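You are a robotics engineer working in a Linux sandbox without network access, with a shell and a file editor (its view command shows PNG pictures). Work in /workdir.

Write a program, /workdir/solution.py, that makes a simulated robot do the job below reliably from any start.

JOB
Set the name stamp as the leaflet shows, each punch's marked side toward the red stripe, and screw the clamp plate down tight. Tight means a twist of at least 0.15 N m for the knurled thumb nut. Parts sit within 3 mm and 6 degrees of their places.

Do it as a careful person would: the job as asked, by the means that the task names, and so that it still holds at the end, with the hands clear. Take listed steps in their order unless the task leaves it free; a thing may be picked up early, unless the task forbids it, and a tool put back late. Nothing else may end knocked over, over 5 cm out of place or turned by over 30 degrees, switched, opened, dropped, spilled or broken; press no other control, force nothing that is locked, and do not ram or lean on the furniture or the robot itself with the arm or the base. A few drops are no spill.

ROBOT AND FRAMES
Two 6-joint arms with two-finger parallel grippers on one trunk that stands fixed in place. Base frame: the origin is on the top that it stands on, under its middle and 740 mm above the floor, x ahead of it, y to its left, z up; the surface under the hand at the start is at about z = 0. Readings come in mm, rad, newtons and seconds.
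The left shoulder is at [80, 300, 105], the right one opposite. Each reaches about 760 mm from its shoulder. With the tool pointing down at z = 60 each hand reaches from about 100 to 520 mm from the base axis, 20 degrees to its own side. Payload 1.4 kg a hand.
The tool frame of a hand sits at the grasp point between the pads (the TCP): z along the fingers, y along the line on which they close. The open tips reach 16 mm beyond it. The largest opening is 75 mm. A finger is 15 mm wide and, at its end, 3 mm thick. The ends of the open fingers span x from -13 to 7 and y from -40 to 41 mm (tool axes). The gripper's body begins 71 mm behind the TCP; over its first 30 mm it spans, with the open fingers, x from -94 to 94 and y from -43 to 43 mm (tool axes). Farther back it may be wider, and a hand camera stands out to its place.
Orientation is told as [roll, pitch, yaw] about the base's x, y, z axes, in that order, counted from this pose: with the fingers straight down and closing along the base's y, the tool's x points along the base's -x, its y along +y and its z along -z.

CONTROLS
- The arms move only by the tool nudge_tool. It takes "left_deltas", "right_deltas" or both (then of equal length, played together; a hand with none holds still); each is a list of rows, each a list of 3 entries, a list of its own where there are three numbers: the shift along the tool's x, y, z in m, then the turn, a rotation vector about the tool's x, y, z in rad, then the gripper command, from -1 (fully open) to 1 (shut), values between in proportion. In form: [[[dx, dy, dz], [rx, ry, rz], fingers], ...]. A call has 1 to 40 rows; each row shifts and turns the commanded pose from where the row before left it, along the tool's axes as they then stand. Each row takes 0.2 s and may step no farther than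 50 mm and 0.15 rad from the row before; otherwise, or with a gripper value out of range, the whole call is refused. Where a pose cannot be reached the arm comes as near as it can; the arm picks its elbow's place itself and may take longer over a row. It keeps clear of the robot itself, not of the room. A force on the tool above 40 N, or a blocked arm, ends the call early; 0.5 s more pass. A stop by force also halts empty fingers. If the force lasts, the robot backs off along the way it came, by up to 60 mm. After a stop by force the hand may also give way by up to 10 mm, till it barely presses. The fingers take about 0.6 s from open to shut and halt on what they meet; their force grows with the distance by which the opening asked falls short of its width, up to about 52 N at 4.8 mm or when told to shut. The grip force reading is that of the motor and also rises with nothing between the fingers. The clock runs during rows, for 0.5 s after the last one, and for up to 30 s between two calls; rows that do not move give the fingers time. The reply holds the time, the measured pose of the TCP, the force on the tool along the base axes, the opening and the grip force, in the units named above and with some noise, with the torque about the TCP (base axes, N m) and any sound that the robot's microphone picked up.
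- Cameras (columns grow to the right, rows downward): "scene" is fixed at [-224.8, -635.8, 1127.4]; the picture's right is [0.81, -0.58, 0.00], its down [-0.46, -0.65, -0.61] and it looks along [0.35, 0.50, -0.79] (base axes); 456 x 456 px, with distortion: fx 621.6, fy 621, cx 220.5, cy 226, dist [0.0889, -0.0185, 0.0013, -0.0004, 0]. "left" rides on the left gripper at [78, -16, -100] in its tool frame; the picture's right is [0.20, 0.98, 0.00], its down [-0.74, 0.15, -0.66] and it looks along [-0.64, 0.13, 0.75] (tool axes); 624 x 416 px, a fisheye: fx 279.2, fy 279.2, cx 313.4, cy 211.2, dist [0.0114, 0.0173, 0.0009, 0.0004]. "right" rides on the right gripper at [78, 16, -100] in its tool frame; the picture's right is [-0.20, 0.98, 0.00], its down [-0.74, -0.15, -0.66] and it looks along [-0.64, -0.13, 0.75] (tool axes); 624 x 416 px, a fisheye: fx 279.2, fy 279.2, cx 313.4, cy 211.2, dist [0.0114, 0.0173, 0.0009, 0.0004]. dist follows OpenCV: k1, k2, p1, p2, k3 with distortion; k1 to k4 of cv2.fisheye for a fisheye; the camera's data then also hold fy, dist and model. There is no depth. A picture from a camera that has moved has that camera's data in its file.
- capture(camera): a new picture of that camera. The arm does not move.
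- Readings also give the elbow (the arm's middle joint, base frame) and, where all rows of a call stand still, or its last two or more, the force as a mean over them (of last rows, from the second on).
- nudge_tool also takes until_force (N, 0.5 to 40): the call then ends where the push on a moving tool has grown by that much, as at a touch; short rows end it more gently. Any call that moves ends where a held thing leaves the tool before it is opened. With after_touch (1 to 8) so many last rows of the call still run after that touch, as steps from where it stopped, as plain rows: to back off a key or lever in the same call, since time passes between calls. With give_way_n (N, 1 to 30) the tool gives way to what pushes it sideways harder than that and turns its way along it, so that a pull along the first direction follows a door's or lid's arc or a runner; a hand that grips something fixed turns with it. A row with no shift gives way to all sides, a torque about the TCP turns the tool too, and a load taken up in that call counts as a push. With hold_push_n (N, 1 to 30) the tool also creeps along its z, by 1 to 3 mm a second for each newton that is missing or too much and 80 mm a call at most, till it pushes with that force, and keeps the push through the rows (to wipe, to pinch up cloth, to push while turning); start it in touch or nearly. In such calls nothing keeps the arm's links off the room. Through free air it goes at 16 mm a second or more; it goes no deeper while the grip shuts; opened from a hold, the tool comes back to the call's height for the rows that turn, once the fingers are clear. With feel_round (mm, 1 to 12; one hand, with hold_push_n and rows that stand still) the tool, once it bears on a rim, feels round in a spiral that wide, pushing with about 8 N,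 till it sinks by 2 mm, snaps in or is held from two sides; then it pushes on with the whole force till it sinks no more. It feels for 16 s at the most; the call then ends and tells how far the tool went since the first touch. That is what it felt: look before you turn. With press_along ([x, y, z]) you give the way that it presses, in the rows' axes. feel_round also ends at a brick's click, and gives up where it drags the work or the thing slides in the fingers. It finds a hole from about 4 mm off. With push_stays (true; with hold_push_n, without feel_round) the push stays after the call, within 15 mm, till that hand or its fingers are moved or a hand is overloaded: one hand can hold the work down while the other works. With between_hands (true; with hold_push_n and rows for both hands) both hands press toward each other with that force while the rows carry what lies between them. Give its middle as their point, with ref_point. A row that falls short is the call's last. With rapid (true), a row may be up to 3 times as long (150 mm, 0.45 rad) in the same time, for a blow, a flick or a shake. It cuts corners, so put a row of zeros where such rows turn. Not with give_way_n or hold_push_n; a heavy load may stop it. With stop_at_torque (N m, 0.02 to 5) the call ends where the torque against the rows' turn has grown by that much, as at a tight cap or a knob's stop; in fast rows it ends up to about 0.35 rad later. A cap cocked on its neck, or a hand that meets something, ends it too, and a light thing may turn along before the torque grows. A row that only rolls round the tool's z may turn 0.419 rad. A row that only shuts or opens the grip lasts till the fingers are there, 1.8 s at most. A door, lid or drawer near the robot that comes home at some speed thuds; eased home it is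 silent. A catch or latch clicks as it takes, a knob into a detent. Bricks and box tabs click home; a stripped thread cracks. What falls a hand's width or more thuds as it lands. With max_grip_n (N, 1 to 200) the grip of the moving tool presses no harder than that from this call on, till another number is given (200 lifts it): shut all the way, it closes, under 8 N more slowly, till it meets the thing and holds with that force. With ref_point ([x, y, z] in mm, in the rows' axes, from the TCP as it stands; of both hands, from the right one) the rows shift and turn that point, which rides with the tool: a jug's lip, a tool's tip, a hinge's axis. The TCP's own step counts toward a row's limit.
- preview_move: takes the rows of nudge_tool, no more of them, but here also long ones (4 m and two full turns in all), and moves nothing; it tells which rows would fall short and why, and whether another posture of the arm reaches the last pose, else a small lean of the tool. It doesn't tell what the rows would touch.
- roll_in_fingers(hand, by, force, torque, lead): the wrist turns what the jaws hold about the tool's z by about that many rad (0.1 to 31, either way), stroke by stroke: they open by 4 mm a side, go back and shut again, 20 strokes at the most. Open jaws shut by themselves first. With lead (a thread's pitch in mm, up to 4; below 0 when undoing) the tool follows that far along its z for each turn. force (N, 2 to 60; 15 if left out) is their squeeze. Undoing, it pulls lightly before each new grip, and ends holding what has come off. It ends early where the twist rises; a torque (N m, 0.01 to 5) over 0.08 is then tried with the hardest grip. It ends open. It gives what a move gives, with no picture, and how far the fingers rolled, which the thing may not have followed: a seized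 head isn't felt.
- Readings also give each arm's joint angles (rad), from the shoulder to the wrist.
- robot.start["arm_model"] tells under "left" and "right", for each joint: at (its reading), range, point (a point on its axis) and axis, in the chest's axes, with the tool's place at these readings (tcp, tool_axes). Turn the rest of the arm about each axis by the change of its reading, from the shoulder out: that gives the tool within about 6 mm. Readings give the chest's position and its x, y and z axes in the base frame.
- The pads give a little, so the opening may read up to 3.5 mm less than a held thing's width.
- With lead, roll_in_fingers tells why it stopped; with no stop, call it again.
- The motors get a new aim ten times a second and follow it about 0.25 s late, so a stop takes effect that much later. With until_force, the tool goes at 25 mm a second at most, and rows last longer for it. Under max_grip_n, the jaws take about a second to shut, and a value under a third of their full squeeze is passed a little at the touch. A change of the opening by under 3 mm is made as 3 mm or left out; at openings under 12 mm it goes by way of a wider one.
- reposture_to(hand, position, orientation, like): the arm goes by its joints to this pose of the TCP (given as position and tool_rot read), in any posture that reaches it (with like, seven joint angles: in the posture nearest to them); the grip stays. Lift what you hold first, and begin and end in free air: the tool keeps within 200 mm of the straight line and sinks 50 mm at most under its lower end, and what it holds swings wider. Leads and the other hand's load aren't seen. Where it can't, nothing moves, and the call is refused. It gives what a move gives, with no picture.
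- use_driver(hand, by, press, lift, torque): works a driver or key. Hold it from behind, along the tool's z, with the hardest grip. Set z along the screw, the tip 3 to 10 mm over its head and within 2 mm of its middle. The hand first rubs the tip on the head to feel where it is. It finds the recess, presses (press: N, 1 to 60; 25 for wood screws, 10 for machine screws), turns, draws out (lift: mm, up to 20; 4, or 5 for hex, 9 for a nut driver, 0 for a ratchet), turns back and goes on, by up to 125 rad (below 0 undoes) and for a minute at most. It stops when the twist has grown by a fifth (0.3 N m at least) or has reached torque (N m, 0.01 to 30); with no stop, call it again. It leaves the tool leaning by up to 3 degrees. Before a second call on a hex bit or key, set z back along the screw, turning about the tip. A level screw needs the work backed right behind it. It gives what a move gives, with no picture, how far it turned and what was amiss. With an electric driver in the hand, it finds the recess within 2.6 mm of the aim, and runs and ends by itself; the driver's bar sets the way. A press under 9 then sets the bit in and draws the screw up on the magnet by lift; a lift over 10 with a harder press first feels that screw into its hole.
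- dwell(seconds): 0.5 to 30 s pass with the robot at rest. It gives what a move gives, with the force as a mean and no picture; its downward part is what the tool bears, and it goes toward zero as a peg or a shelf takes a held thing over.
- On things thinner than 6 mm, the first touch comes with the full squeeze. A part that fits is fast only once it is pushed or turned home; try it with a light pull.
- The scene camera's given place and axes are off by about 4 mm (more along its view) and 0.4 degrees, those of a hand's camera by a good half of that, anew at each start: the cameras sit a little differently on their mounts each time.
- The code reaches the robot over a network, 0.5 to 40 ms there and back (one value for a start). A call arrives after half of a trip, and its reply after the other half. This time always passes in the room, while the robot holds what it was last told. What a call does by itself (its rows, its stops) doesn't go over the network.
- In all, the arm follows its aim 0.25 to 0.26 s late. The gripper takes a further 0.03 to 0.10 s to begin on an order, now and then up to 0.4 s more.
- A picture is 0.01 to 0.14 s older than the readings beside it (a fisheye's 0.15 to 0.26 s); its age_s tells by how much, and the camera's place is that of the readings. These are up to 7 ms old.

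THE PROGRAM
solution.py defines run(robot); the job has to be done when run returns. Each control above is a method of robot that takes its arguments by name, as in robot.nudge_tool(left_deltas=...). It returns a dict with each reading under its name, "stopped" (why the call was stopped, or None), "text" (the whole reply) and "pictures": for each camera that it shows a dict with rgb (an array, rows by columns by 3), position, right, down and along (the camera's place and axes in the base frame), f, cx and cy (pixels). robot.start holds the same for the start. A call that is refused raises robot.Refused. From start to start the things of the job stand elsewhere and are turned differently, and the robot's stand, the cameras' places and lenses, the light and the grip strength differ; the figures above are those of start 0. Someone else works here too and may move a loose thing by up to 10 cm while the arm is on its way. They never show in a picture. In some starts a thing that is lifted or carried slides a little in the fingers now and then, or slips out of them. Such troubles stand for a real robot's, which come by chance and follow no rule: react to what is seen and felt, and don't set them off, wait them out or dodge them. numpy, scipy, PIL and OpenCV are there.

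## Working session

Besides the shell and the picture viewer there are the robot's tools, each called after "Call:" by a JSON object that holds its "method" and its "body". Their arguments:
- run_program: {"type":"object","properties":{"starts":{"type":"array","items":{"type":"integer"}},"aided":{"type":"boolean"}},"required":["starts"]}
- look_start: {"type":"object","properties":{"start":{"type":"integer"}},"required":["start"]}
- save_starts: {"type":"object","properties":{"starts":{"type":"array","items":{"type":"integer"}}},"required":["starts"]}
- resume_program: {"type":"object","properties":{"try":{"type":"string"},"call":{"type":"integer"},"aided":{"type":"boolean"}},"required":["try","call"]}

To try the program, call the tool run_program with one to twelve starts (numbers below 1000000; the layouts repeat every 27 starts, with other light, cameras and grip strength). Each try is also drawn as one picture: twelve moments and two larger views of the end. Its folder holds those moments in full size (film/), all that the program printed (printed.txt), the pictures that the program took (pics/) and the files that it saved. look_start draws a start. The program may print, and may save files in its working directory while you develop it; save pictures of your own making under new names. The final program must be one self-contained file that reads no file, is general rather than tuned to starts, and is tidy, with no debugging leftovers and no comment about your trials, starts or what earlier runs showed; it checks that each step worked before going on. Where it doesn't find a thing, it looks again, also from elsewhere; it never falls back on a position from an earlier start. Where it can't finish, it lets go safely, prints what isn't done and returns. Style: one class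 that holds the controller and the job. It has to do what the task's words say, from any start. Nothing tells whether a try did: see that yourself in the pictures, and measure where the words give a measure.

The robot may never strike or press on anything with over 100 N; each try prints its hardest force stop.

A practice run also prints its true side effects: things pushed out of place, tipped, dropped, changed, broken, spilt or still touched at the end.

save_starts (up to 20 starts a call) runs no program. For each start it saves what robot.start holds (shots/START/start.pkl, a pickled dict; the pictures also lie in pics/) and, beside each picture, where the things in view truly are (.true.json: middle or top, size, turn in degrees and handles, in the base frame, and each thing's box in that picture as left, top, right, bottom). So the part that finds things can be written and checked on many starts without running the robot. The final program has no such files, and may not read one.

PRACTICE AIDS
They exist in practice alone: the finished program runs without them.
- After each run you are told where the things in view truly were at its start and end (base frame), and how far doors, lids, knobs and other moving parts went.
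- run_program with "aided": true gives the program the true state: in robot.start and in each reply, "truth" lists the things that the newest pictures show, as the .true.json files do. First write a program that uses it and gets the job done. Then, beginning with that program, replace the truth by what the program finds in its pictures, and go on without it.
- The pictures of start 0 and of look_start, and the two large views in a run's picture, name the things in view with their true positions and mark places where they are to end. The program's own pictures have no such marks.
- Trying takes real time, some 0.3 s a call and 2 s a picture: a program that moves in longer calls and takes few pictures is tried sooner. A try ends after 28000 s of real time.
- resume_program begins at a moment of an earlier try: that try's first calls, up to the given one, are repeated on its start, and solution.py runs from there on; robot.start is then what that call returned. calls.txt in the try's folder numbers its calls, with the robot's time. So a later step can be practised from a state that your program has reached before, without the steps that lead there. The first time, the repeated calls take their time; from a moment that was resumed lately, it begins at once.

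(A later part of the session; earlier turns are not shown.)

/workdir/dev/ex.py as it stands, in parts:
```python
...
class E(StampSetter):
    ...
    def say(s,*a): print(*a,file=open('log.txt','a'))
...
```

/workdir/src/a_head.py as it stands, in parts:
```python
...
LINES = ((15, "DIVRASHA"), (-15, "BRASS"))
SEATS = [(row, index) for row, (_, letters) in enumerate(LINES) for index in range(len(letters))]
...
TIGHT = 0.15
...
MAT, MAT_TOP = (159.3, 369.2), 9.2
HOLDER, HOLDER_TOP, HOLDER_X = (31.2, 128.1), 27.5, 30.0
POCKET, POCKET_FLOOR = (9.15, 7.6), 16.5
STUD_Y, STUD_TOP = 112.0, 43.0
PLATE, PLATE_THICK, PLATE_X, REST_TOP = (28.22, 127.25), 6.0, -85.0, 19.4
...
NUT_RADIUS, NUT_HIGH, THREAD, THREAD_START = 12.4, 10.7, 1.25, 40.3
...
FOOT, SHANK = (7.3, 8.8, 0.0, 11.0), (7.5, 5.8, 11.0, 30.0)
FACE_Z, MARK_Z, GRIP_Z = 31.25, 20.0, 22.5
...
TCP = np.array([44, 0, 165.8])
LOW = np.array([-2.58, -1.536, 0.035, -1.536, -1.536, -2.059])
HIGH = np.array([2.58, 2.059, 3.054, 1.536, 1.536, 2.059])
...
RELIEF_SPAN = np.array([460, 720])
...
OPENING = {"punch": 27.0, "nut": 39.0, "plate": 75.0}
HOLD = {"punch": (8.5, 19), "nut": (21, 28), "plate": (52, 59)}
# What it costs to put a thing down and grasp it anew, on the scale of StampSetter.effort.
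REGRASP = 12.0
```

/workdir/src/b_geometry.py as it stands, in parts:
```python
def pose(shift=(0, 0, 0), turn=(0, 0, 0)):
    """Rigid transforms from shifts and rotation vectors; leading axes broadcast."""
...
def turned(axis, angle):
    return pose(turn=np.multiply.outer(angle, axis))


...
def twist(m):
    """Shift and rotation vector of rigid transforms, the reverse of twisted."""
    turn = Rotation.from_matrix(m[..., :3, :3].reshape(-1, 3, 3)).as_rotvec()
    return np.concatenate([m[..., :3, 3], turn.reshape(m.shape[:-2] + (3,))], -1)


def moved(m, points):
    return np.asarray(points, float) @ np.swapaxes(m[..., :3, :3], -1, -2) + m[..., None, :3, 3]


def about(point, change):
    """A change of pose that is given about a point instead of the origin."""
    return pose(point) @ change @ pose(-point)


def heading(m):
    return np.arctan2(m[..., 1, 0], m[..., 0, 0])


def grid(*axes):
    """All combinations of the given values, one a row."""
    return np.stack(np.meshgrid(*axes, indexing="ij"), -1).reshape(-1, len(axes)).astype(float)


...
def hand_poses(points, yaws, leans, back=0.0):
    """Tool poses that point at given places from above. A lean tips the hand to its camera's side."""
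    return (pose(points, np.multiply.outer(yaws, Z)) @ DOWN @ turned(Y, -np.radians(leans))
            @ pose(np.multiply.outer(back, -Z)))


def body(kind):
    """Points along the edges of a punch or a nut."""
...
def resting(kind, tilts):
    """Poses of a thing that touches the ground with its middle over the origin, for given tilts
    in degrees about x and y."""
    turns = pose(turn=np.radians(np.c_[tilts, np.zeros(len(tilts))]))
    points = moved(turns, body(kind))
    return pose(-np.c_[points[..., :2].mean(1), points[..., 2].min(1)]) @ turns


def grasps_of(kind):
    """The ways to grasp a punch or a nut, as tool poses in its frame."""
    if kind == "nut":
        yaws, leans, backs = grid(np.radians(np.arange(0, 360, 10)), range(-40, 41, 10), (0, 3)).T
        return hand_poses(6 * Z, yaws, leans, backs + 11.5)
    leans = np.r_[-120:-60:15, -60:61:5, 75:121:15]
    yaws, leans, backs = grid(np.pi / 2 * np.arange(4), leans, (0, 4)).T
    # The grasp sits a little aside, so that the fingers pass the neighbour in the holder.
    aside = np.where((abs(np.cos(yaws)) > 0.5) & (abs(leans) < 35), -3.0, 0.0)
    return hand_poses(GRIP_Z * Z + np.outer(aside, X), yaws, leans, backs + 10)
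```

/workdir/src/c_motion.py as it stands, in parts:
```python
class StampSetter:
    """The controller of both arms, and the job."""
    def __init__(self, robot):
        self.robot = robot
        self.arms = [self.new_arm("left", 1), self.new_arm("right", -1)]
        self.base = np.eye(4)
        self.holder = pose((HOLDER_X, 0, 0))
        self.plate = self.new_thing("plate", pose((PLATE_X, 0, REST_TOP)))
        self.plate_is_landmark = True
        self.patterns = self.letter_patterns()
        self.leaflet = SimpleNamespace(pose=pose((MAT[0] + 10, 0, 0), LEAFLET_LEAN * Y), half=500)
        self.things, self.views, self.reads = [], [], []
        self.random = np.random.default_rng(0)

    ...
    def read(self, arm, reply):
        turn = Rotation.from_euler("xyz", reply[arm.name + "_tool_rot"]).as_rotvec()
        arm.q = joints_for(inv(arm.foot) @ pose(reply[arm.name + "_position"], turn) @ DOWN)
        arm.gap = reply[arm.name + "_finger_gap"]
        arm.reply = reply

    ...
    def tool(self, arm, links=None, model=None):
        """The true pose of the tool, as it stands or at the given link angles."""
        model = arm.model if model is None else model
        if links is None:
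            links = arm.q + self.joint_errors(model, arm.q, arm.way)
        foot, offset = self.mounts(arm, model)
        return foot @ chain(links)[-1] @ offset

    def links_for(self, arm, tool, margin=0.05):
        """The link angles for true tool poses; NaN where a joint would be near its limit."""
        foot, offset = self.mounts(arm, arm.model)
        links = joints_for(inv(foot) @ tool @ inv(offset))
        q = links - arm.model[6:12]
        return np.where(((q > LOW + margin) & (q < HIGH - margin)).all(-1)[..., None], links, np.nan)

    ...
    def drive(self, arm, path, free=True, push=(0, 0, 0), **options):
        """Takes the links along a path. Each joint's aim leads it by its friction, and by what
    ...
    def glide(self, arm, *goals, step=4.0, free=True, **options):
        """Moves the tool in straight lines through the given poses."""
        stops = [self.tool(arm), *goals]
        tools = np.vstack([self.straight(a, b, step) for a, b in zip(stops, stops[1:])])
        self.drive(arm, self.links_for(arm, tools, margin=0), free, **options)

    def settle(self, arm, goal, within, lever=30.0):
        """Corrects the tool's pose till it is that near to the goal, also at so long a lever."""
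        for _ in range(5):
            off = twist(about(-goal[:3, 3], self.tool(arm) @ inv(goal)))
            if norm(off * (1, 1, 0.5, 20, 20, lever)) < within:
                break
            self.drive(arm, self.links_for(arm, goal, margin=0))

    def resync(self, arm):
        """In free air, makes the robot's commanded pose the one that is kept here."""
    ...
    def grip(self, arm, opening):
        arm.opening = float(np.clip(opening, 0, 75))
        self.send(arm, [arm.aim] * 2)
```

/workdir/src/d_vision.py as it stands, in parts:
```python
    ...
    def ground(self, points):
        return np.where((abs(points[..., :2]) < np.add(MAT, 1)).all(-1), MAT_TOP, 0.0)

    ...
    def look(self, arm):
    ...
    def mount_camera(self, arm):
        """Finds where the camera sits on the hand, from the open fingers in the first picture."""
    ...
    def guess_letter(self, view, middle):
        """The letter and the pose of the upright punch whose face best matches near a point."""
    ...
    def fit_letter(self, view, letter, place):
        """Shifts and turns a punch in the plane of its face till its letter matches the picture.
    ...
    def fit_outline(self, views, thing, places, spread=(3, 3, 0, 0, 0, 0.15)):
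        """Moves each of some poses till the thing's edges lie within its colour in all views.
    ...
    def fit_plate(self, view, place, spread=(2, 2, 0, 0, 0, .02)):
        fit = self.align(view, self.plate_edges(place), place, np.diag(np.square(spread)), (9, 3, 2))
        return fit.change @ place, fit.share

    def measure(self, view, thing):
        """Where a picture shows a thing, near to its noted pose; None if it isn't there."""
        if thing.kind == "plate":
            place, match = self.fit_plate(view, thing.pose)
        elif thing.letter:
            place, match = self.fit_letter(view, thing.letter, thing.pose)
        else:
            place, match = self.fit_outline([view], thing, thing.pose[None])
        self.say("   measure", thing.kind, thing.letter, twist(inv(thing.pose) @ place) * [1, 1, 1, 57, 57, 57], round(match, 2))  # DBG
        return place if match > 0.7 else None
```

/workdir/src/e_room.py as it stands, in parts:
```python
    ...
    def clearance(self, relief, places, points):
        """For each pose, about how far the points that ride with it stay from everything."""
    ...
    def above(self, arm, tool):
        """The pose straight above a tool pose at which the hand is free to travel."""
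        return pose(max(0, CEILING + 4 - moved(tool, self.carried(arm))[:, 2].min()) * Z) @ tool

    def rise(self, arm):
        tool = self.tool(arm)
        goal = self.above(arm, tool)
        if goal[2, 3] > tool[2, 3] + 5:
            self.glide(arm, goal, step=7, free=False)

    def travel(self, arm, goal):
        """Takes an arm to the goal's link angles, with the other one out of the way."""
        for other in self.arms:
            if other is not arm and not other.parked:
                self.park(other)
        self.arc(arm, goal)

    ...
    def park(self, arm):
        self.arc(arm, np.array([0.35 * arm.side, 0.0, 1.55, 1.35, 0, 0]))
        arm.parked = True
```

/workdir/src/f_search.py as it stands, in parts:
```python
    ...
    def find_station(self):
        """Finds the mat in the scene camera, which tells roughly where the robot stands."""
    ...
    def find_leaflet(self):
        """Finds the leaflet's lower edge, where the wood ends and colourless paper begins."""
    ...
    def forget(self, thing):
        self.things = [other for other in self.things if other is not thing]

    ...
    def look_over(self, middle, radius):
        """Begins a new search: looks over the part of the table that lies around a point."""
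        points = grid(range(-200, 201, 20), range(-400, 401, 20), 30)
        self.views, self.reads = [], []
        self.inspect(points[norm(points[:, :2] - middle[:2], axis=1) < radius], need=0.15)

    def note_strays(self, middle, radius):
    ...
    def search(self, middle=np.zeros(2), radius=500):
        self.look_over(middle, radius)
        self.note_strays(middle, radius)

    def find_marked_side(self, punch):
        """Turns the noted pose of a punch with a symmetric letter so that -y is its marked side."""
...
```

View /workdir/start0/pics/000_scene.png

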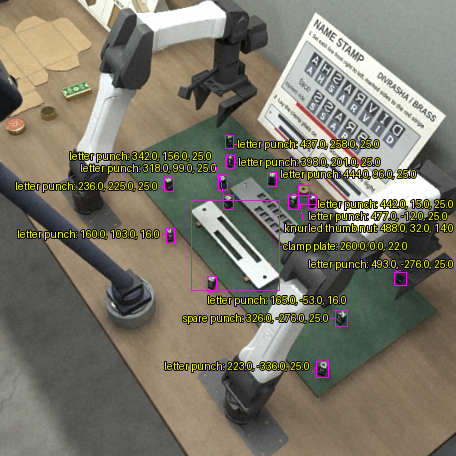

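```bash
cd /workdir && cat runs/014_start7/log.txt | cut -c1-260 | head -90; cat runs/014_start7/printed.txt | head -30; cat dev/t6.py dev/t7.py
```

```text
t0 1798167168.6924098
plate hover [-0.01 -0.02  0.    0.    0.   -0.  ] 1.0 0.9959266802443992
closed 55.2 [-0.68  0.63  0.    0.    0.   -0.27] 1.0 0.9804878048780488
lifted inhand [ 0.1  -0.27 -0.33 -0.2  -0.07 -0.07] 0.9009009009009009 share 0.992 248 innov [-0.66 -0.35 -0.09 -0.23  0.34 -0.29] at [-115.81    1.99   21.07    0.6     0.1    -1.32] [-0.9, -1.1, -6.1]
beside inhand [-0.    0.    0.28 -0.21 -0.08  0.46] 0.9144144144144144 share 0.9896373056994818 191 innov [-0.07 -0.01  0.41 -0.12  0.08 -0.08] at [-71.74   2.31  23.46   0.65   0.43   0.45] [-4.2, 2.5, -2.9]
above inhand [-0.    0.01  0.33 -0.21 -0.03  0.45] 0.9454545454545454 share 0.963302752293578 105 innov [-0.44 -0.21  0.12 -0.03  0.   -0.05] at [ 0.96 -0.05 18.01 -0.33 -0.07  0.74] [-8.0, 4.1, -3.7]
0.8259628033404562
down inhand [-0.1   0.15  0.62 -0.04  0.1   0.6 ] 0.8868778280542986 share 0.990909090909091 109 innov [-0.26 -0.28  0.03  0.09  0.   -0.11] at [ 2.02 -1.45 16.42 -0.13 -0.39  0.54] [4.2, -1.6, 8.8]
wiggled inhand [-0.15  0.3   0.7  -0.15  0.09  0.62] 0.8868778280542986 share 1.0 109 innov [ 0.23  0.27  0.12 -0.1   0.02  0.01] at [ 1.57 -0.42 15.77 -0.53 -0.35  0.63] [1.8, -5.4, -0.8]
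down inhand [ 0.02 -0.    0.29 -0.35 -0.05  0.47] 0.9409090909090909 share 1.0 87 innov [-0.27 -0.04  0.13  0.01 -0.09 -0.09] at [-0.41  1.15 16.12 -0.12  0.12  0.73] [0.5, -3.6, 8.3]
wiggled inhand [ 0.02  0.1   0.4   0.71 -0.07  0.51] 0.963963963963964 share 0.9058823529411765 77 innov [0.28 0.01 0.02 0.   0.05 0.  ] at [-0.76  0.72 13.73  1.02 -0.02  0.8 ] [4.6, -6.6, 0.9]
down inhand [-0.    0.13  0.42  0.74 -0.06  0.51] 0.9631336405529954 share 0.9368421052631579 89 innov [-0.1   0.01 -0.07  0.    0.02 -0.02] at [ 0.01 -0.27 10.78  0.83  0.16  0.32] [1.1, 0.4, 0.9]
low inhand [-0.11  0.33  0.66  0.88 -0.01  0.62] 0.9585253456221198 share 0.875 77 innov [ 0.74  0.11  0.05 -0.02 -0.12  0.14] at [-0.47 -0.06  5.08  1.01  0.07  0.13] [1.4, 0.8, 1.9]
laid [-0.72  1.09  3.11  0.69  0.92  0.57] 0.7433628318584071 0.9739583333333334
nut hover [0.18 0.22 0.   0.   0.   0.  ] 1.0
nut closed 24.4 [ 0.17 -0.42  0.    0.    0.    0.  ] 0.8461538461538461 [-0.32 -0.16 17.92]
span 4.15
above [-2.78 -0.31 13.43] [ 0.36  0.41 57.  ] [-0.8   0.39] 0.038461538461538464 0.8 24.4 79.1
settled [-1.   -0.11  2.54] [ 0.11  0.24 57.  ] 24.4 84.2
down [ 0.23 -1.33 -1.75] [ 0.2   0.16 57.  ] [-0.71  0.08] 0.2987012987012987 0.7461139896373057 24.4 85.7
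grip 20
     TRUE (array([ 0., -2.,  3.]), 34.0, 0, [40.0, 51.0])
first [-0.34 -2.1  -2.54] [-0.25  0.44 57.  ] 24.4 93.1
     lag [ 11.12 -19.29  11.52  -4.76  16.01  28.74] F [3.5, -5.6, 1.6] T [0.09, 0.06, 0.09] ang 4.141298196727607 ["left joints allow a turn about the tool's z of: [0.0, -4.189]"]
     TRUE (array([ 0., -2.,  2.]), 157.0, 0, [40.0, 50.0])
pulled [-0.21 -0.98 -2.17] [ 0.18  0.29 57.  ] 24.4 94.7
     lag [  6.05 -30.79 -37.37  41.44 -18.07  14.09] F [-1.8, -1.0, -10.4] T [-0.06, -0.22, 0.1] ang 4.150782456509236 ["left joints allow a turn about the tool's z of: [0.0, -4.189]"]
     TRUE (array([ 0., -2.,  2.]), 156.0, 0, [40.0, 50.0])
back [-1.   -2.13  2.2 ] [-0.06  0.72 57.  ] 38.4 99.9
stroke 0 [ 0.89 -2.07 -0.21] [-0.68  0.32 57.  ] 24.6 106.4
     lag [ 12.83 -20.27  11.2    0.88  -9.1   39.09] F [2.3, -5.9, 2.6] T [-0.11, -0.05, 0.08] ang 4.132611393550812 ["left joints allow a turn about the tool's z of: [0.0, -4.189]"]
     TRUE (array([ 0., -2.,  1.]), -78.0, 0, [39.0, 49.0])
back [-2.19 -3.46  0.83] [-0.03  1.01 56.99] 37.5 111.8
stroke 1 [ 2.23 -1.37 -1.48] [-0.93  0.44 56.99] 25.2 118.0
     lag [  9.21 -18.84   7.01   8.26  -7.77  37.89] F [2.4, -4.7, 0.4] T [-0.1, -0.08, 0.12] ang 4.130209230337146 ["left joints allow a turn about the tool's z of: [0.0, -4.189]"]
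     TRUE (array([ 0., -2.,  0.]), 52.0, 0, [38.0, 49.0])
back [-2.43 -3.71 -0.46] [ 0.11  0.87 56.99] 38.1 123.5
stroke 2 [ 3.06 -1.18 -2.39] [-1.13  0.23 56.99] 24.9 130.3
     lag [  9.41 -19.31   6.27   9.65  -2.66  27.89] F [2.8, -5.2, 1.3] T [-0.11, -0.08, 0.12] ang 4.140306384727076 ["left joints allow a turn about the tool's z of: [0.0, -4.189]"]
     TRUE (array([ 0., -2.,  0.]), -178.0, 0, [37.0, 48.0])
back [-1.86 -3.44 -1.32] [ 0.1   1.   56.99] 38.1 135.0
stroke 3 [ 2.41 -0.77 -3.13] [-1.24  0.49 56.98] 24.6 141.9
     lag [  9.36 -14.43   0.94  14.45  -4.52  41.96] F [2.2, -5.2, 1.3] T [-0.15, -0.13, 0.09] ang 4.126264640603771 ["left joints allow a turn about the tool's z of: [0.0, -4.189]"]
     TRUE (array([ 0., -2., -1.]), -49.0, 0, [36.0, 47.0])
back [-1.17 -4.35 -2.04] [-0.28  1.16 56.99] 37.5 147.6
stroke 4 [ 3.1  -0.54 -3.94] [-1.24  0.11 56.99] 25.2 153.8
     lag [ 10.05 -19.57   6.49   9.54   0.37  39.53] F [1.7, -5.3, 0.8] T [-0.07, -0.09, 0.06] ang 4.12924438790477 ["left joints allow a turn about the tool's z of: [0.0, -4.189]"]
     TRUE (array([ 0., -2., -2.]), 83.0, 0, [36.0, 46.0])
back [-0.97 -3.   -2.5 ] [ 0.13  0.88 56.99] 38.1 158.6
stroke 5 [ 2.45 -0.89 -4.54] [-1.06 -0.01 56.99] 24.6 165.5
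     lag [ 12.07 -22.02  10.75   4.04  -0.31  43.59] F [2.9, -5.6, 0.6] T [-0.08, -0.03, 0.09] ang 4.127214664203237 ["left joints allow a turn about the tool's z of: [0.0, -4.189]"]
     TRUE (array([ 0., -2., -3.]), -142.0, 0, [35.0, 45.0])
back [-2.28 -3.17 -5.1 ] [ 0.07  0.88 56.99] 37.8 171.1
stroke 6 [ 2.19 -1.04 -6.23] [-0.94 -0.1  56.99] 24.6 177.9
     lag [ 11.75 -22.03   7.41   4.83  -0.61  23.31] F [3.6, -5.9, -0.9] T [-0.02, -0.07, 0.09] ang 4.14717795509908 ["left joints allow a turn about the tool's z of: [0.0, -4.189]"]
     TRUE (array([ 0., -2., -4.]), -17.0, 0, [34.0, 45.0])
back [-1.86 -2.25 -4.54] [-0.02  0.77 56.99] 37.8 182.6
stroke 7 [ 1.49 -1.26 -6.11] [-0.91  0.42 56.99] 25.2 188.9
     lag [ 10.64 -16.89   6.04   6.67  -7.44  40.67] F [2.1, -4.6, 0.9] T [-0.07, -0.13, 0.11] ang 4.128859818694399 ["left joints allow a turn about the tool's z of: [0.0, -4.189]"]
     TRUE (array([ 0., -2., -4.]), 114.0, 0, [33.0, 44.0])
back [-1.7  -2.83 -6.61] [ 0.15  0.86 56.99] 38.1 194.4
stroke 8 [ 2.27 -1.01 -7.22] [-1.21  0.35 56.99] 25.2 202.1
     lag [ 12.05 -18.93   6.25  11.5   -2.9   60.74] F [2.8, -5.3, 0.4] T [-0.07, 0.03, 0.28] ang 4.11012411425579 ["left joints allow a turn about the tool's z of: [0.0, -4.189]"]
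     TRUE (array([ 0., -2., -5.]), 21.0, 0, [33.0, 43.0])
back [-1.89 -2.72 -7.3 ] [ 0.09  0.87 56.99] 38.1 207.5
stroke 9 [ 1.25 -1.43 -8.76] [-0.52  0.41 57.  ] 24.9 215.9
     lag [  9.15 -22.67   9.81   3.49 -12.06  42.11] F [2.9, -6.0, 0.9] T [-0.1, 0.02, 0.26] ang 4.125941187431439 ["left joints allow a turn about the tool's z of: [0.0, -4.189]"]
     TRUE (array([ 0., -2., -5.]), 20.0, 0, [33.0, 43.0])
back [-1.82 -3.01 -7.37] [ 0.32  0.95 56.99] 38.1 220.7
stroke 10 [ 2.46 -1.17 -9.68] [-0.56  0.29 57.  ] 25.2 229.7
     lag [  7.25 -27.    14.27   2.44 -10.39  44.81] F [4.0, -5.8, 1.1] T [-0.03, 0.04, 0.24] ang 4.121306844153625 ["left joints allow a turn about the tool's z of: [0.0, -4.189]"]
     TRUE (array([ 0., -2., -5.]), 20.0, 0, [33.0, 43.0])
back [-1.6  -2.36 -9.35] [ 0.43  0.82 56.99] 38.1 234.4
stroke 11 [ -0.47  -2.3  -10.36] [-0.25  0.56 57.  ] 24.9 242.5
     lag [ 12.94 -24.27  13.03   0.05 -17.42  64.39] F [2.8, -4.5, 1.7] T [-0.08, 0.0, 0.3] ang 4.107501282089609 ["left joints allow a turn about the tool's z of: [0.0, -4.189]"]
     TRUE (array([ 0., -2., -5.]), 19.0, 0, [33.0, 43.0])
back [-0.56 -3.03 -9.46] [ 0.31  0.84 56.99] 38.1 247.9
stroke 12 [  2.95  -0.66 -10.47] [-0.7   0.32 56.99] 25.2 255.7
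     lag [  6.53 -26.6   16.98   1.45  -9.05  60.67] F [3.1, -4.4, 1.7] T [-0.06, 0.03, 0.3] ang 4.104732745235047 ["left joints allow a turn about the tool's z of: [0.0, -4.189]"]
     TRUE (array([ 0., -2., -5.]), 18.0, 0, [33.0, 43.0])
back [-0.75 -1.84 -9.95] [ 0.2   0.86 56.99] 38.1 260.8
stroke 13 [  2.66  -1.12 -10.57] [-0.83  0.59 56.99] 25.2 268.8
     lag [  6.44 -19.76  11.88   4.62 -11.11  48.43] F [4.1, -6.1, 1.8] T [-0.09, 0.06, 0.22] ang 4.116962862733136 ["left joints allow a turn about the tool's z of: [0.0, -4.189]"]
     TRUE (array([ 0., -2., -5.]), 18.0, 0, [33.0, 43.0])
back [ -1.11  -3.19 -11.33] [ 0.23  1.08 56.99] 38.1 273.3
  stop the left arm was stopped: stopped in row 10 (left hand): the held thing left the tool; the commanded pose is now the measured one
stroke 14 [  6.26 -21.63 -11.67] [-2.18  3.46 56.85] 0.0 279.9
     lag [0. 0. 0. 0. 0. 0.] F [-1.0, 1.2, -1.4] T [-0.07, 0.01, -0.09] ang 2.6700887393039783 ["left joints allow a turn about the tool's z of: [1.571, -2.618]", 'stopped in row 10 (left hand): the held thing left the tool; the commanded pose is now the measu
     TRUE (array([ 0., -2., -5.]), 18.0, 0, [33.0, 43.0])
opened [ 15.95 -19.92  -8.96] [-4.42  2.98 56.75] 37.8 281.3
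from rp import *
D=[]
for run,st in(('007_start0',0),('007_start14',14),('007_start25',25)):
    j,T,V=replay(run,st); things=[]
    for v in V:
        for l,p,c in j.letters_in(v):
            if c<.94: continue
            t=[t for t in things if norm(t.pose[:3,3]-p[:3,3])<12]
            if not t: things.append(SimpleNamespace(kind='punch',pose=p,letter=l,seat=None,c=c))
            elif c>t[0].c: t[0].pose,t[0].letter,t[0].c=p,l,c
    j.things=things
    for t in things:
        for v in V:
            p,c=j.fit_letter(v,t.letter,t.pose)
            if c<.75: p=t.pose
            for s in(-1,1):
                d=v.pose[:3,3]-p[:3,3]-21*Z; f=s*d@p[:3,1]/norm(d)
                if f<.15 or norm(d)>300: continue
                g=grid(np.arange(-7,7.1,.5),np.arange(-9,9.1,.5)); P=moved(p,np.c_[-s*g[:,0],0*g[:,0]+s*5.8,21+g[:,1]]); at=project(v,P)
                if sample(v.clear,at).min()<.99 or j.hidden(v,P[::50],j.solids([t])).any(): continue
                D.append((t.letter,s,f,norm(d),sample(v.channels[LIGHT],at),c))
pickle.dump(D,open('v/marks.pkl','wb'))
G=sorted([d for d in D if d[1]<0 and d[0] not in 'HIS'],key=lambda d:-d[2]/d[3])[:16]+sorted([d for d in D if d[0] in 'HIS'],key=lambda d:-d[2]/d[3])[:32]
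cam.save('a',cam.grid([np.dstack([np.clip(d[4].reshape(29,37).T[::-1]*1.6,0,255).astype(np.uint8)]*3) for d in G],16),3)
for sc in(.7,.8,.9):
  for z in(20.5,21,21.5,22):
    r=[]
    for l,s,f,d,I,c in D:
        if l in 'HIS' or s>0 or f<.4: continue
        m=(abs(g[:,0])<5.5)&(abs(g[:,1])<5.5); r.append(np.corrcoef(I[m],stroke_image(l,(g[m]-(0,z-21))*(-1,1)/sc,.5))[0,1])
    print(sc,z,np.percentile(r,[5,50]),len(r))
from rp import *
D=pickle.load(open('v/marks.pkl','rb')); g=grid(np.arange(-7,7.1,.5),np.arange(-9,9.1,.5)); m=(abs(g[:,0])<4.1)&(abs(g[:,1]+1)<3.1)
for lo,hi in((.15,.25),(.25,.35),(.35,.45),(.45,1)):
  for nm,sel in(('mark',lambda d:d[1]<0 and d[0] not in 'HIS'),('blank',lambda d:d[1]>0 and d[0] not in 'HIS'),('HIS',lambda d:d[0] in 'HIS')):
    r=np.array([d[4][m].std()/(d[4][m].mean()+10) for d in D if sel(d) and lo<d[2]<=hi and d[5]>.8]); print(lo,nm,len(r),np.percentile(r,[0,2,10,50,90,98,100]) if nm!='HIS' else np.sort(r))
ims=[]
for st in range(27):
    S=pickle.load(open(f'shots/{st}/start.pkl','rb')); j=StampSetter(SimpleNamespace(start=S,capture=lambda camera:S)); j.find_station()
    pic=S['pictures']['scene']; v=j.new_view(pic,j.base@camera_pose(pic))
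    P=plane(np.arange(150,300,2),np.arange(-450,450,2),6); L=sample(v.channels[LIGHT],project(v,P)); wood=np.median(L[8:15]); I=np.clip(L/wood-1.35,-.25,.25)
    p,sc=best_place(P,I,[(1,8,0,8,213),(-1,-8,0,8,213),(-1,8,228,8,15),(-1,8,-228,8,15)],np.radians(np.arange(-14,14.1,.5)))
    print(st,p[:2,3],round(np.degrees(heading(p)),1),round(sc,3),end=' | ')
    im=np.dstack([np.clip(L,0,255).astype(np.uint8)]*3); a,b=((moved(p,[(0,-213,0),(0,213,0)])[:,:2]-(150,-450))/2)[:,::-1].astype(int); cv2.circle(im,tuple(a),2,(255,0,0),-1); cv2.circle(im,tuple(b),2,(255,0,0),-1); ims.append(im[::-1,::-1])
cam.save('a',cam.grid(ims,3),1.1)
```

```bash
cd /workdir && python3 - <<'EOF'
import re
p='src/b_geometry.py'; s=open(p).read()
i=s.index('def grasps_of(kind):')
s=s[:i]+'''def grasps_of(kind):
    """The ways to grasp a thing: tool poses in its frame, their leans, and how shallow they are."""
    if kind == "plate":
        yaws, leans, backs = grid((-np.pi / 2, np.pi / 2), (15, 20, 25), 0).T
        points = 5 * Z
    elif kind == "nut":
        yaws, leans, backs = grid(np.radians(np.arange(0, 360, 10)), range(-40, 41, 10), (0, 3)).T
        points = 8 * Z
    else:
        leans = np.r_[-120:-60:15, -60:61:5, 75:121:15]
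        yaws, leans, backs = grid(np.pi / 2 * np.arange(4), leans, (0, 3, 6)).T
        # The grasp sits a little aside, so that the fingers pass the neighbour in the holder.
        aside = np.where((abs(np.cos(yaws)) > 0.5) & (abs(leans) < 35), -3.0, 0.0)
        points = GRIP_Z * Z + np.outer(aside, X)
    return SimpleNamespace(poses=hand_poses(points, yaws, leans, backs + 10), leans=leans, backs=backs)
'''
open(p,'w').write(s)
p='src/c_motion.py'; s=open(p).read()
s=s.replace('''        self.things, self.views, self.reads = [], [], []
''','''        self.grasps = {kind: grasps_of(kind) for kind in OPENING}
        self.things, self.views, self.reads, self.lost = [], [], [], []
''')
open(p,'w').write(s)
p='src/d_vision.py'; s=open(p).read()
i=s.index('    def measure(self, view, thing):')
s=s[:i]+'''    def measure(self, view, thing):
        """Where a picture shows a thing, near to its noted pose; None if it isn't there."""
        if thing.kind == "plate":
            place, match = self.fit_plate(view, thing.pose)
        elif thing.letter:
            place, match = self.fit_letter(view, thing.letter, thing.pose)
        else:
            place, match = self.fit_outline([view], thing, thing.pose[None])
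        self.say("   measure", thing.kind, thing.letter, twist(inv(thing.pose) @ place) * [1, 1, 1, 57, 57, 57], round(match, 2))  # DBG
        return place if match > 0.7 else None
'''
open(p,'w').write(s)
EOF
cat > src/g_handle.py <<'EOF'

    # Planning grasps

    def effort(self, arm, tools):
        """How awkward tool poses are for an arm; infinite where it can't take them and rise."""
        tilt = np.arccos(np.clip(-tools[..., 2, 2], -1, 1))
        costs, level = np.full(tilt.shape, np.inf), (tilt < 0.97) & (abs(tools[..., 2, 1]) < 0.2)
        if level.any():
            both = np.stack([tools[level], pose(45 * Z) @ tools[level]])
            links = self.links_for(arm, both, margin=0.1)
            wrist = moved(inv(self.base) @ both, [-TCP])[..., 0, :2]
            cramped = (np.maximum(0.4 - np.minimum(links - LOW, HIGH - links), 0) ** 2).sum(-1)
            usable = ((links[..., 2] > 0.6) & (arm.side * links[..., 0] > -1.55)
                      & (norm(wrist, axis=-1) > 110))
            costs[level] = np.where(usable, 30 * cramped, np.inf).max(0) + 4 * tilt[level] ** 2
        return costs

    def crowding(self, relief, tools, outline):
        """The cost of how near the hand comes to things; it may just touch the ground."""
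        room = self.clearance(relief, pose(1.5 * Z) @ tools, outline)
        return np.where(room > 1.5, np.maximum(8 - room, 0) ** 2 / 5, np.inf)

    def stopovers(self, thing, relief):
        """Poses in which a thing can be put down on the way."""
        if thing.kind == "plate":
            return pose([(PLATE_X, 0, REST_TOP)])
        free = (abs(relief[..., 0] - MAT_TOP) < 0.5).astype(np.uint8)
        cells = grid(range(-140, 141, 4), range(-340, 341, 4))
        room = cv2.distanceTransform(free, cv2.DIST_L2, 5)[tuple((cells + RELIEF_SPAN).astype(int).T)]
        worth = np.minimum(room, 45) - abs(cells[:, 1]) / 25 + self.random.random(len(cells))
        spots, worth = [], np.where(room > 24, worth, 0)
        while len(spots) < 12 and worth.max() > 0:
            spots.append([*cells[worth.argmax()], MAT_TOP])
            worth[norm(cells - spots[-1][:2], axis=1) < 60] = 0
        tilts = [(0, 0), (0, 90), (99, 0)] if thing.kind == "punch" and thing.pose[2, 2] < 0.9 else [(0, 0)]
        turns = turned(Z, np.radians(np.arange(0, 360, 15 if thing.kind == "punch" else 360)))
        return (pose(spots)[:, None, None] @ turns[:, None] @ resting(thing.kind, tilts)).reshape(-1, 4, 4)

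    def plan(self, thing, finish):
        """The cheapest chain of grasps that ends in one which the finish, a cost for each arm and
        grasp, allows. Gives its first link: arm, grasp, and the pose to put the thing down in."""
        grasps, relief = self.grasps[thing.kind], self.relief(but=[thing])
        outlines = [self.outline(arm, OPENING[thing.kind]) for arm in self.arms]
        places = np.vstack([thing.pose[None], self.stopovers(thing, relief)])
        costs = np.array([self.effort(arm, places[:, None] @ grasps.poses) for arm in self.arms])
        costs += grasps.backs / 2 + 3 * thing.tries * self.random.random((2, 1, len(grasps.backs)))
        unread, checked, chain = thing.kind == "punch" and not thing.letter, set(), [(0, 0), (1, 0)]
        while not checked.issuperset(chain):
            for a, place in set(chain) - checked:
                usable = np.isfinite(costs[a, place])
                costs[a, place, usable] += self.crowding(
                    relief, places[place] @ grasps.poses[usable], outlines[a])
            checked.update(chain)
            onward = finish
            for _ in range(3):
                rest = (costs[:, 1:] + onward[:, None]).min((0, 2))
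                via = costs[:, 1:] + rest[:, None] + REGRASP
                onward = np.minimum(finish, via.min(1))
            place, chain, links = 0, [], []
            while place is not None and len(links) < 5:
                must_stop = unread and place == 0
                total = costs[:, place] + (via.min(1) if must_stop else onward)
                a, g = np.unravel_index(total.argmin(), total.shape)
                chain.append((a, place))
                place = via[a, :, g].argmin() + 1 if must_stop or onward[a, g] < finish[a, g] else None
                chain += [] if place is None else [(a, place)]
                links.append(SimpleNamespace(
                    cost=total[a, g], thing=thing, arm=self.arms[a], grasp=grasps.poses[g],
                    stopover=None if place is None else places[place]))
                links[-1].dbg = "%s lean %d back %d yaw %d -> %s" % (self.arms[a].name, grasps.leans[g], grasps.backs[g], round(np.degrees(np.arctan2(-grasps.poses[g][0, 1], grasps.poses[g][1, 1]))), None if place is None else (places[place][:2, 3].round().tolist(), round(places[place][2, 2], 1)))  # DBG
        self.say("  plan", thing.letter or thing.kind, thing.pose[:2, 3].round(), "%.1f" % links[0].cost, [link.dbg for link in links])  # DBG
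        return links[0]

    # Picking up and putting down

    def hover(self, arm, tool):
        """Brings the hand above a tool pose and looks."""
        self.travel(arm, self.links_for(arm, self.above(arm, tool), margin=0))
        return self.look(arm)

    def lose(self, thing, why):
        self.forget(thing)
        self.lost.append(thing)
        raise RuntimeError(f"the {thing.kind} {why}")

    def pick(self, arm, thing, grasp):
        arm.opening = OPENING[thing.kind]
        view = self.hover(arm, thing.pose @ grasp)
        place = self.measure(view, thing)
        if place is None or (thing.letter and thing.letter
                             != self.guess_letter(view, moved(place, [FACE_Z * Z])[0])[0]):
            self.lose(thing, "is no longer where it was seen")
        thing.pose = place
        self.take(arm, thing, place @ grasp)

    def take(self, arm, thing, goal):
        """Lowers the open hand to the goal, grips, notes how it holds the thing, and lifts it."""
        self.glide(arm, self.above(arm, goal), goal)
        self.settle(arm, goal, 1.0)
        self.say("   at grasp", twist(inv(goal) @ self.tool(arm)) * [1, 1, 1, 57, 57, 57])  # DBG
        self.grip(arm, 0)
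        if not self.holds(arm, thing):
            self.grip(arm, OPENING[thing.kind])
            self.lose(thing, "was missed by the fingers")
        if thing.kind == "plate":
            self.plate_is_landmark = False
        seen = self.measure(self.look(arm), thing) if thing.letter or thing.kind == "plate" else None
        thing.grasp = inv(self.tool(arm)) @ (thing.pose if seen is None else seen)
        if thing.kind == "punch":
            # The pads turn the punch square to themselves.
            axis = thing.grasp[:3, abs(thing.grasp[1, :3]).argmax()]
            thing.grasp = about(moved(thing.grasp, [FACE_Z * Z])[0],
                                pose(turn=np.cross(axis, Y) * np.sign(axis[1]))) @ thing.grasp
        if seen is None:
            thing.grasp[1, 3] -= moved(thing.grasp, body(thing.kind))[:, 1].mean()
        self.say("   holds", arm.gap, twist(inv(goal) @ thing.pose @ inv(thing.grasp)) * [1, 1, 1, 57, 57, 57])  # DBG
        arm.held = thing
        self.rise(arm)

    def holds(self, arm, thing):
        return HOLD[thing.kind][0] < arm.gap < HOLD[thing.kind][1]

    def release(self, arm, place, opening):
        """Lets go of a thing that now has the given pose, and lifts the hand off it."""
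        arm.held.pose, arm.held = place, None
        self.grip(arm, opening)
        self.rise(arm)

    def put(self, arm, place):
        thing = arm.held
        goal = place @ inv(thing.grasp)
        self.hover(arm, goal)
        self.glide(arm, self.above(arm, goal), pose(4 * Z) @ goal)
        self.glide(arm, pose(-1.5 * Z) @ goal, step=1.5, free=False)
        off = (self.tool(arm) @ thing.grasp - place)[:3, 3]
        self.say("   put", off)  # DBG
        self.release(arm, pose(off * (1, 1, 0)) @ place, OPENING[thing.kind])
        if thing.kind == "punch" and not thing.letter:
            self.forget(thing)
            self.search(place[:3, 3], 30)

    def put_aside(self, arm):
        """Puts what a hand holds down on the nearest good place."""
        thing, relief = arm.held, self.relief(but=[arm.held])
        places = self.stopovers(thing, relief)
        if thing.kind == "nut":
            places = (places @ turned(Z, np.radians(np.arange(0, 360, 30)))[:, None]).reshape(-1, 4, 4)
        tools = places @ inv(thing.grasp)
        costs = (self.effort(arm, tools) + REGRASP * (1 - places[:, 2, 2])
                 + norm(tools[:, :3, 3] - self.tool(arm)[:3, 3], axis=1) / 100)
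        best = costs.argsort()[:60]
        outline = self.outline(arm, OPENING[thing.kind])
        costs = costs[best] + np.minimum(self.crowding(relief, tools[best], outline), 100)
        self.put(arm, places[best[costs.argmin()]])

    def loose(self, kind, letter=None):
        """The things that may serve: those with the letter, or else those not read yet."""
        things = [thing for thing in self.things if thing.kind == kind and not thing.seat]
        return ([thing for thing in things if thing.letter == letter]
                or [thing for thing in things if not thing.letter])

    def fetch(self, kind, letter, finish):
        """Gets a thing into a hand, in a grasp that the finish allows. Gives the arm."""
        for _ in range(16):
            if kind != "plate" and not self.loose(kind, letter):
                self.search()
            things = [self.plate] if kind == "plate" else self.loose(kind, letter)
            if not things:
                raise RuntimeError(f"no {kind} {letter or ''} was found")
            for thing in things:
                if thing.letter and not thing.sided:
                    self.find_marked_side(thing)
            link = min((self.plan(thing, finish) for thing in things), key=lambda link: link.cost)
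            if not np.isfinite(link.cost):
                self.lose(link.thing, "can't be reached")
            self.pick(link.arm, link.thing, link.grasp)
            if link.stopover is None:
                return link.arm
            self.put(link.arm, link.stopover)
        raise RuntimeError(f"the {kind} could not be brought into a good grasp")

    def recover(self):
        """Empties the hands, and looks for what has gone missing."""
        for arm in self.arms:
            thing = arm.held
            if thing:
                thing.tries += 1
                self.grip(arm, 0)
                if self.holds(arm, thing):
                    self.put_aside(arm)
                else:
                    thing.pose, arm.held = self.tool(arm) @ thing.grasp, None
                    self.forget(thing)
                    self.lost.append(thing)
        while self.lost:
            self.search(self.lost[-1].pose[:3, 3], 125)
            self.lost.pop()
EOF
cat > src/h_job.py <<'EOF'

    # The job

    def survey(self):
        for arm in self.arms:
            self.park(arm)
        self.find_station()
        self.look_over(np.zeros(2), 500)
        self.find_leaflet()
        self.note_strays(np.zeros(2), 500)

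    def entry(self, seat, inset, height, tilt):
        """A punch over its pocket: its foot's leading corner lies so far inside the pocket's corner
        and so high over the rim, and the punch is tilted about that corner by a share of TILT."""
        shift = pose((*np.broadcast_to(inset, 2), HOLDER_TOP - POCKET_FLOOR + height))
        return self.pocket(*seat) @ shift @ about(-np.r_[FOOT[:2], 0], pose(turn=tilt * TILT))

    def set_punch(self, seat):
        grasps, pocket, relief = self.grasps["punch"], self.pocket(*seat), self.relief()
        suited = (abs(grasps.poses[:, 1, 1]) > 0.9) & (abs(grasps.leans - 15) <= 15) & (grasps.backs < 4)
        finish = np.full((2, len(suited)), np.inf)
        for costs, arm in zip(finish, self.arms):
            tools = np.array([pocket, self.entry(seat, 2.5, 2.5, 1)])[:, None] @ grasps.poses[suited]
            costs[suited] = (self.effort(arm, tools).max(0) + grasps.backs[suited] / 2
                             + self.crowding(relief, tools[0], self.outline(arm, 11)))
        arm = self.fetch("punch", LINES[seat[0]][1][seat[1]], finish)
        punch = arm.held
        for _ in range(4):
            if not self.insert(arm, seat):
                continue
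            goal, punch.seat = self.tool(arm), seat
            self.release(arm, pocket, 20)
            if self.sits(self.look(arm), punch):
                return
            punch.seat = None
            self.take(arm, punch, goal)
        raise RuntimeError("the punch does not go into its pocket")

    def insert(self, arm, seat):
        """Dips one corner of the punch's foot into the pocket, slides it into the pocket's corner,
        rights the punch and lowers it. Tells whether it reached the floor."""
        punch = arm.held

        def at(inset, height, tilt):
            return self.entry(seat, inset, height, tilt) @ inv(punch.grasp)

        def state(tag):  # DBG
            now = inv(self.pocket(*seat)) @ self.tool(arm) @ punch.grasp  # DBG
            self.say("   " + tag, moved(now, [-np.r_[FOOT[:2], 0]])[0] + np.r_[FOOT[:2], -11], twist(now)[3:] * 57)  # DBG

        seen = self.measure(self.hover(arm, at((-1, 1), 2.5, 1)), punch)
        if seen is None or norm(moved(inv(punch.pose) @ seen, [FACE_Z * Z])[0, :2]) > 1.3:
            raise RuntimeError("the punch has slid in the fingers")
        self.glide(arm, self.above(arm, at((-1, 1), 2.5, 1)), at(2.5, 2.5, 1))
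        self.settle(arm, at(2.5, 2.5, 1), 0.8)
        state("over")  # DBG
        self.glide(arm, at(2.5, -2.5, 1), step=1.5, free=False)
        state("dipped")  # DBG
        self.glide(arm, at(0, -2.5, 1), step=1, free=False, push=(-1.2, 1.2, -0.7))
        state("cornered")  # DBG
        self.glide(arm, at(0, -2.5, 0), step=3, free=False, push=(-1.2, 1.2, -0.7))
        state("upright")  # DBG
        self.glide(arm, at(0, -14, 0), step=2, free=False)
        state("down")  # DBG
        return (self.tool(arm) @ punch.grasp)[2, 3] < POCKET_FLOOR + 1.5

    def sits(self, view, punch):
        seen = self.measure(view, punch)
        return seen is not None and norm(twist(inv(punch.pose) @ seen) * (1, 1, 1, 0, 0, 15)) < 2.2

    def lay_plate(self):
        plate, goal = self.plate, self.holder @ pose(HOLDER_TOP * Z)
        tools = goal @ self.grasps["plate"].poses
        arm = self.fetch("plate", None, np.array([self.effort(arm, tools) for arm in self.arms]))

        def at(height, shift=(0, 0)):
            return pose((*shift, height)) @ goal @ inv(plate.grasp)

        def watch(view):
            place, match = self.fit_plate(view, plate.pose, (.5, 2, 2, .05, .005, .008))
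            self.say("   plate in hand", twist(inv(plate.pose) @ place) * [1, 1, 1, 57, 57, 57], "%.2f" % match, "at", twist(inv(goal) @ place) * [1, 1, 1, 57, 57, 57])  # DBG
            if match < 0.6:
                raise RuntimeError("the plate has slid in the fingers")
            plate.pose, plate.grasp = place, inv(self.tool(arm)) @ place
            return moved(inv(goal) @ place, [-STUD_Y * Y, STUD_Y * Y])[:, 2].max()

        watch(self.look(arm))
        for _ in range(8):
            watch(self.hover(arm, at(0)))
            self.glide(arm, at(23))
            self.settle(arm, at(23), 0.6, lever=STUD_Y)
            self.glide(arm, at(15), step=1.5, free=False)
            turns = np.linspace(0, 6 * np.pi, 30)
            self.drive(arm, self.links_for(arm, np.array([
                at(15 - turn / 3, 2 * np.array([np.cos(turn), np.sin(turn)])) for turn in turns]), 0), False)
            if watch(self.look(arm)) > 13:
                continue
            self.glide(arm, at(1), step=2, free=False)
            if watch(self.look(arm)) < 6:
                break
        else:
            raise RuntimeError("the plate does not go over the punches and studs")
        self.release(arm, goal, 75)
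        plate.seat = "holder"
        self.measure(self.look(arm), plate)
        self.plate_is_landmark = True

    def stroke_of(self, arm, stud, grasp):
        """The stud's pose turned to where an arm's clockwise stroke begins, and the stroke's angle."""
        starts = stud @ turned(Z, -0.05 * np.arange(126))
        rolls = self.links_for(arm, starts @ grasp, margin=0.1)[:, 5]
        if np.isnan(rolls).all():
            return stud, 0.0
        first = np.nanargmin(rolls)
        return starts[first], 0.05 * (np.isnan(np.roll(rolls, -first)).argmax() - 1)

    def turn_nut(self, arm, start, height, angles, step, **options):
        """Turns the hand about a stud from one angle to another. Tells whether it got there."""
        angles = np.linspace(*angles, int(abs(angles[1] - angles[0]) / step) + 2)[1:]
        try:
            self.drive(arm, self.links_for(arm, start @ pose(np.outer(height(angles), Z), np.outer(-angles, Z))
                                           @ self.nut_grasp, margin=0), False, **options)
        except RuntimeError as e:
            self.say("   ", e)  # DBG
            return False
        return True

    def screw_nut(self, side):
        stud, grasps = self.holder @ pose((0, side * STUD_Y, 0)), self.grasps["nut"]
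        upright = (grasps.leans == 0) & (grasps.backs == 0)
        spans = [self.stroke_of(arm, stud @ pose(STUD_TOP * Z), grasps.poses[upright][0])[1] for arm in self.arms]
        finish = np.array([np.where(upright & (span > 2), 20 - 5 * span, np.inf) for span in spans])
        arm = self.fetch("nut", None, finish)
        nut = arm.held
        start = self.start_nut(arm, stud)
        nut.seat, nut.pose, arm.held = side, stud @ pose((HOLDER_TOP + PLATE_THICK) * Z), None
        self.tighten(arm, start)

    def twirl(self, arm, grasp, start, heights, angles, step, **options):
        """Turns the tool clockwise about a stud, between two heights of the nut and two angles."""
        way = np.linspace(*np.c_[heights, angles], int(abs(angles[1] - angles[0]) / step) + 2)[1:]
        tools = start @ pose(np.outer(way[:, 0], Z), np.outer(-way[:, 1], Z)) @ grasp
        self.drive(arm, self.links_for(arm, tools, margin=0), free=False, **options)

    def start_nut(self, arm, stud):
        """Sets the held nut on a stud and turns it till a light pull shows that the thread holds."""
        nut = arm.held
        grasp = inv(nut.grasp)
        start, span = self.stroke_of(arm, stud @ pose(STUD_TOP * Z), grasp)
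        for _ in range(4):
            self.hover(arm, start @ grasp)
            self.glide(arm, start @ pose(2.5 * Z) @ grasp)
            self.settle(arm, start @ pose(2.5 * Z) @ grasp, 0.6)
            self.say("   over stud", (inv(start) @ self.tool(arm) @ nut.grasp)[:3, 3])  # DBG
            self.glide(arm, start @ pose(-4 * Z) @ grasp, step=1.5, free=False)
            self.say("   on stud", (inv(start) @ self.tool(arm) @ nut.grasp)[:3, 3])  # DBG
            self.twirl(arm, grasp, start, (-4, -5), (0, span), 0.135)
            self.say("   turned", (inv(start) @ self.tool(arm) @ nut.grasp)[:3, 3])  # DBG
            self.glide(arm, start @ pose(5 * Z, -span * Z) @ grasp, step=2, free=False)
            self.say("   pulled", (inv(start) @ self.tool(arm) @ nut.grasp)[:3, 3], arm.gap)  # DBG
            if (self.tool(arm) @ nut.grasp)[2, 3] < STUD_TOP + 1:
                self.glide(arm, start @ pose(-3 * Z, -span * Z) @ grasp, step=3, free=False)
                return
        raise RuntimeError("the nut does not catch the thread")

    def tighten(self, arm, stud):
        """Runs a nut down stroke by stroke, then makes sure of the twist that it bears."""
        grasp = hand_poses(9 * Z, 0, 0, 10)
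        start, span = self.stroke_of(arm, stud @ pose(STUD_TOP * Z), grasp)
        start, angle, height, snug = start @ pose(-STUD_TOP * Z), span, THREAD_START, False
        for _ in range(30):
            height = max(height - angle * THREAD / (2 * np.pi), HOLDER_TOP + PLATE_THICK)
            self.grip(arm, OPENING["nut"])
            if arm.astray:
                self.resync(arm)
            now = -heading(inv(start) @ self.tool(arm) @ inv(grasp))
            first = 1.0 * snug
            self.twirl(arm, grasp, start, (height, height), ((now + 1) % (2 * np.pi) - 1, first), 0.4, rapid=True)
            self.settle(arm, start @ pose(height * Z, -first * Z) @ grasp, 1.2, lever=0)
            self.say("   regrip", "%.1f" % height, (inv(start) @ self.tool(arm) @ inv(grasp))[:3, 3])  # DBG
            self.grip(arm, 0)
            if not HOLD["nut"][0] < arm.gap < HOLD["nut"][1]:
                self.grip(arm, OPENING["nut"])
                raise RuntimeError("the nut is not on its stud")
            if snug:
                for angle in np.arange(0.1, 0.65, 0.1):
                    self.twirl(arm, grasp, start, (height, height), (first + angle - 0.1, first + angle), 0.03)
                    self.say("   twist", "%.1f" % angle, arm.reply[arm.name + "_wrist_torque"])  # DBG
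                    if arm.reply[arm.name + "_wrist_torque"][2] > TIGHT + 0.18:
                        self.grip(arm, 45)
                        self.rise(arm)
                        return
                snug = False
                continue
            try:
                self.twirl(arm, grasp, start, (height, height - span * THREAD / (2 * np.pi)), (0, span), 0.3,
                           rapid=True, stop_at_torque=0.25)
            except RuntimeError as trouble:
                self.say("   ", trouble)  # DBG
                snug = True
            angle = (1 - heading(inv(start) @ self.tool(arm) @ inv(grasp))) % (2 * np.pi) - 1
            self.say("   stroke", "%.2f" % angle, (inv(start) @ self.tool(arm) @ inv(grasp))[:3, 3], arm.reply[arm.name + "_wrist_torque"], arm.gap)  # DBG
        raise RuntimeError("the nut does not get tight")

    def persist(self, task, step, *arguments):
        """Does a step of the job, and begins it anew after each trouble."""
        for _ in range(8):
            try:
                self.recover()
                step(*arguments)
                return True
            except (RuntimeError, self.robot.Refused) as trouble:
                print(f"Trouble with {task}: {trouble}.")
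                self.say("TROUBLE", task, trouble)  # DBG
        return False

    def steps(self):
        steps = [("the survey of the table", self.survey)]
        steps += [(f"punch {index + 1} of line {row + 1}", self.set_punch, (row, index)) for row, index in SEATS]
        steps += [("the clamp plate", self.lay_plate)]
        steps += [(f"the {arm.name} nut", self.screw_nut, arm.side) for arm in self.arms]
        return steps

    def work(self):
        for arm in self.arms:
            self.mount_camera(arm)
        steps = self.steps()
        while steps and self.persist(*steps[0]):
            steps.pop(0)
        self.persist("clearing the hands", self.clear_hands)
        if steps:
            print("Not done: " + ", ".join(step[0] for step in steps) + ".")

    def clear_hands(self):
        for arm in sorted(self.arms, key=lambda arm: arm.parked):
            self.park(arm)


def run(robot):
    StampSetter(robot).work()
EOF
python3 - <<'EOF'
p='/workdir/src/h_job.py'; s=open(p).read()
i=s.index('    def turn_nut('); j=s.index('    def screw_nut(')
s=s[:i]+s[j:]
s=s.replace("start = self.start_nut(arm, stud)","self.start_nut(arm, stud)").replace("self.tighten(arm, start)","self.tighten(arm, stud)")
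open(p,'w').write(s)
p='/workdir/src/a_head.py'; s=open(p).read()
s=s.replace('''REGRASP = 12.0
''','''REGRASP = 12.0
# How a punch is turned about the leading corner of its foot as it enters its pocket.
TILT = np.radians([8, -10, 0])
''')
open(p,'w').write(s)
p='/workdir/src/g_handle.py'; s=open(p).read()
s=s.replace("checked, chain =","checked, route =").replace("issuperset(chain)","issuperset(route)").replace("set(chain)","set(route)").replace("update(chain)","update(route)").replace("place, chain, links","place, route, links").replace("chain.append","route.append").replace("chain +=","route +=")
open(p,'w').write(s)
EOF
cat runs/014_start7/calls.txt | head -12; grep -c . runs/014_start7/calls.txt; ls runs/014_start7/pics | head; grep -n "grip" runs/014_start24/solution.py | head -2 | cut -c1-100
```

```text
1 0.9 s reposture_to
2 3.2 s nudge_tool
3 3.9 s reposture_to
4 6.2 s nudge_tool
5 6.2 s capture
6 6.7 s capture
7 9.1 s nudge_tool
8 9.1 s capture
9 12.9 s nudge_tool
10 12.9 s capture
11 16.0 s nudge_tool
12 16.0 s capture
180
000_left.json
000_left.png
000_right.json
000_right.png
000_scene.json
000_scene.png
006_scene.json
006_scene.png
007_scene.json
007_scene.png
21:    s.glide(arm,P.pose@g); s.settle(arm,P.pose@g,1); s.grip(arm,0); P.untouched=False
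36:    s.glide(arm,pose((0,0,3))@goal@inv(P.grasp),step=2,free=False); again('low'); s.grip(arm,75);
```

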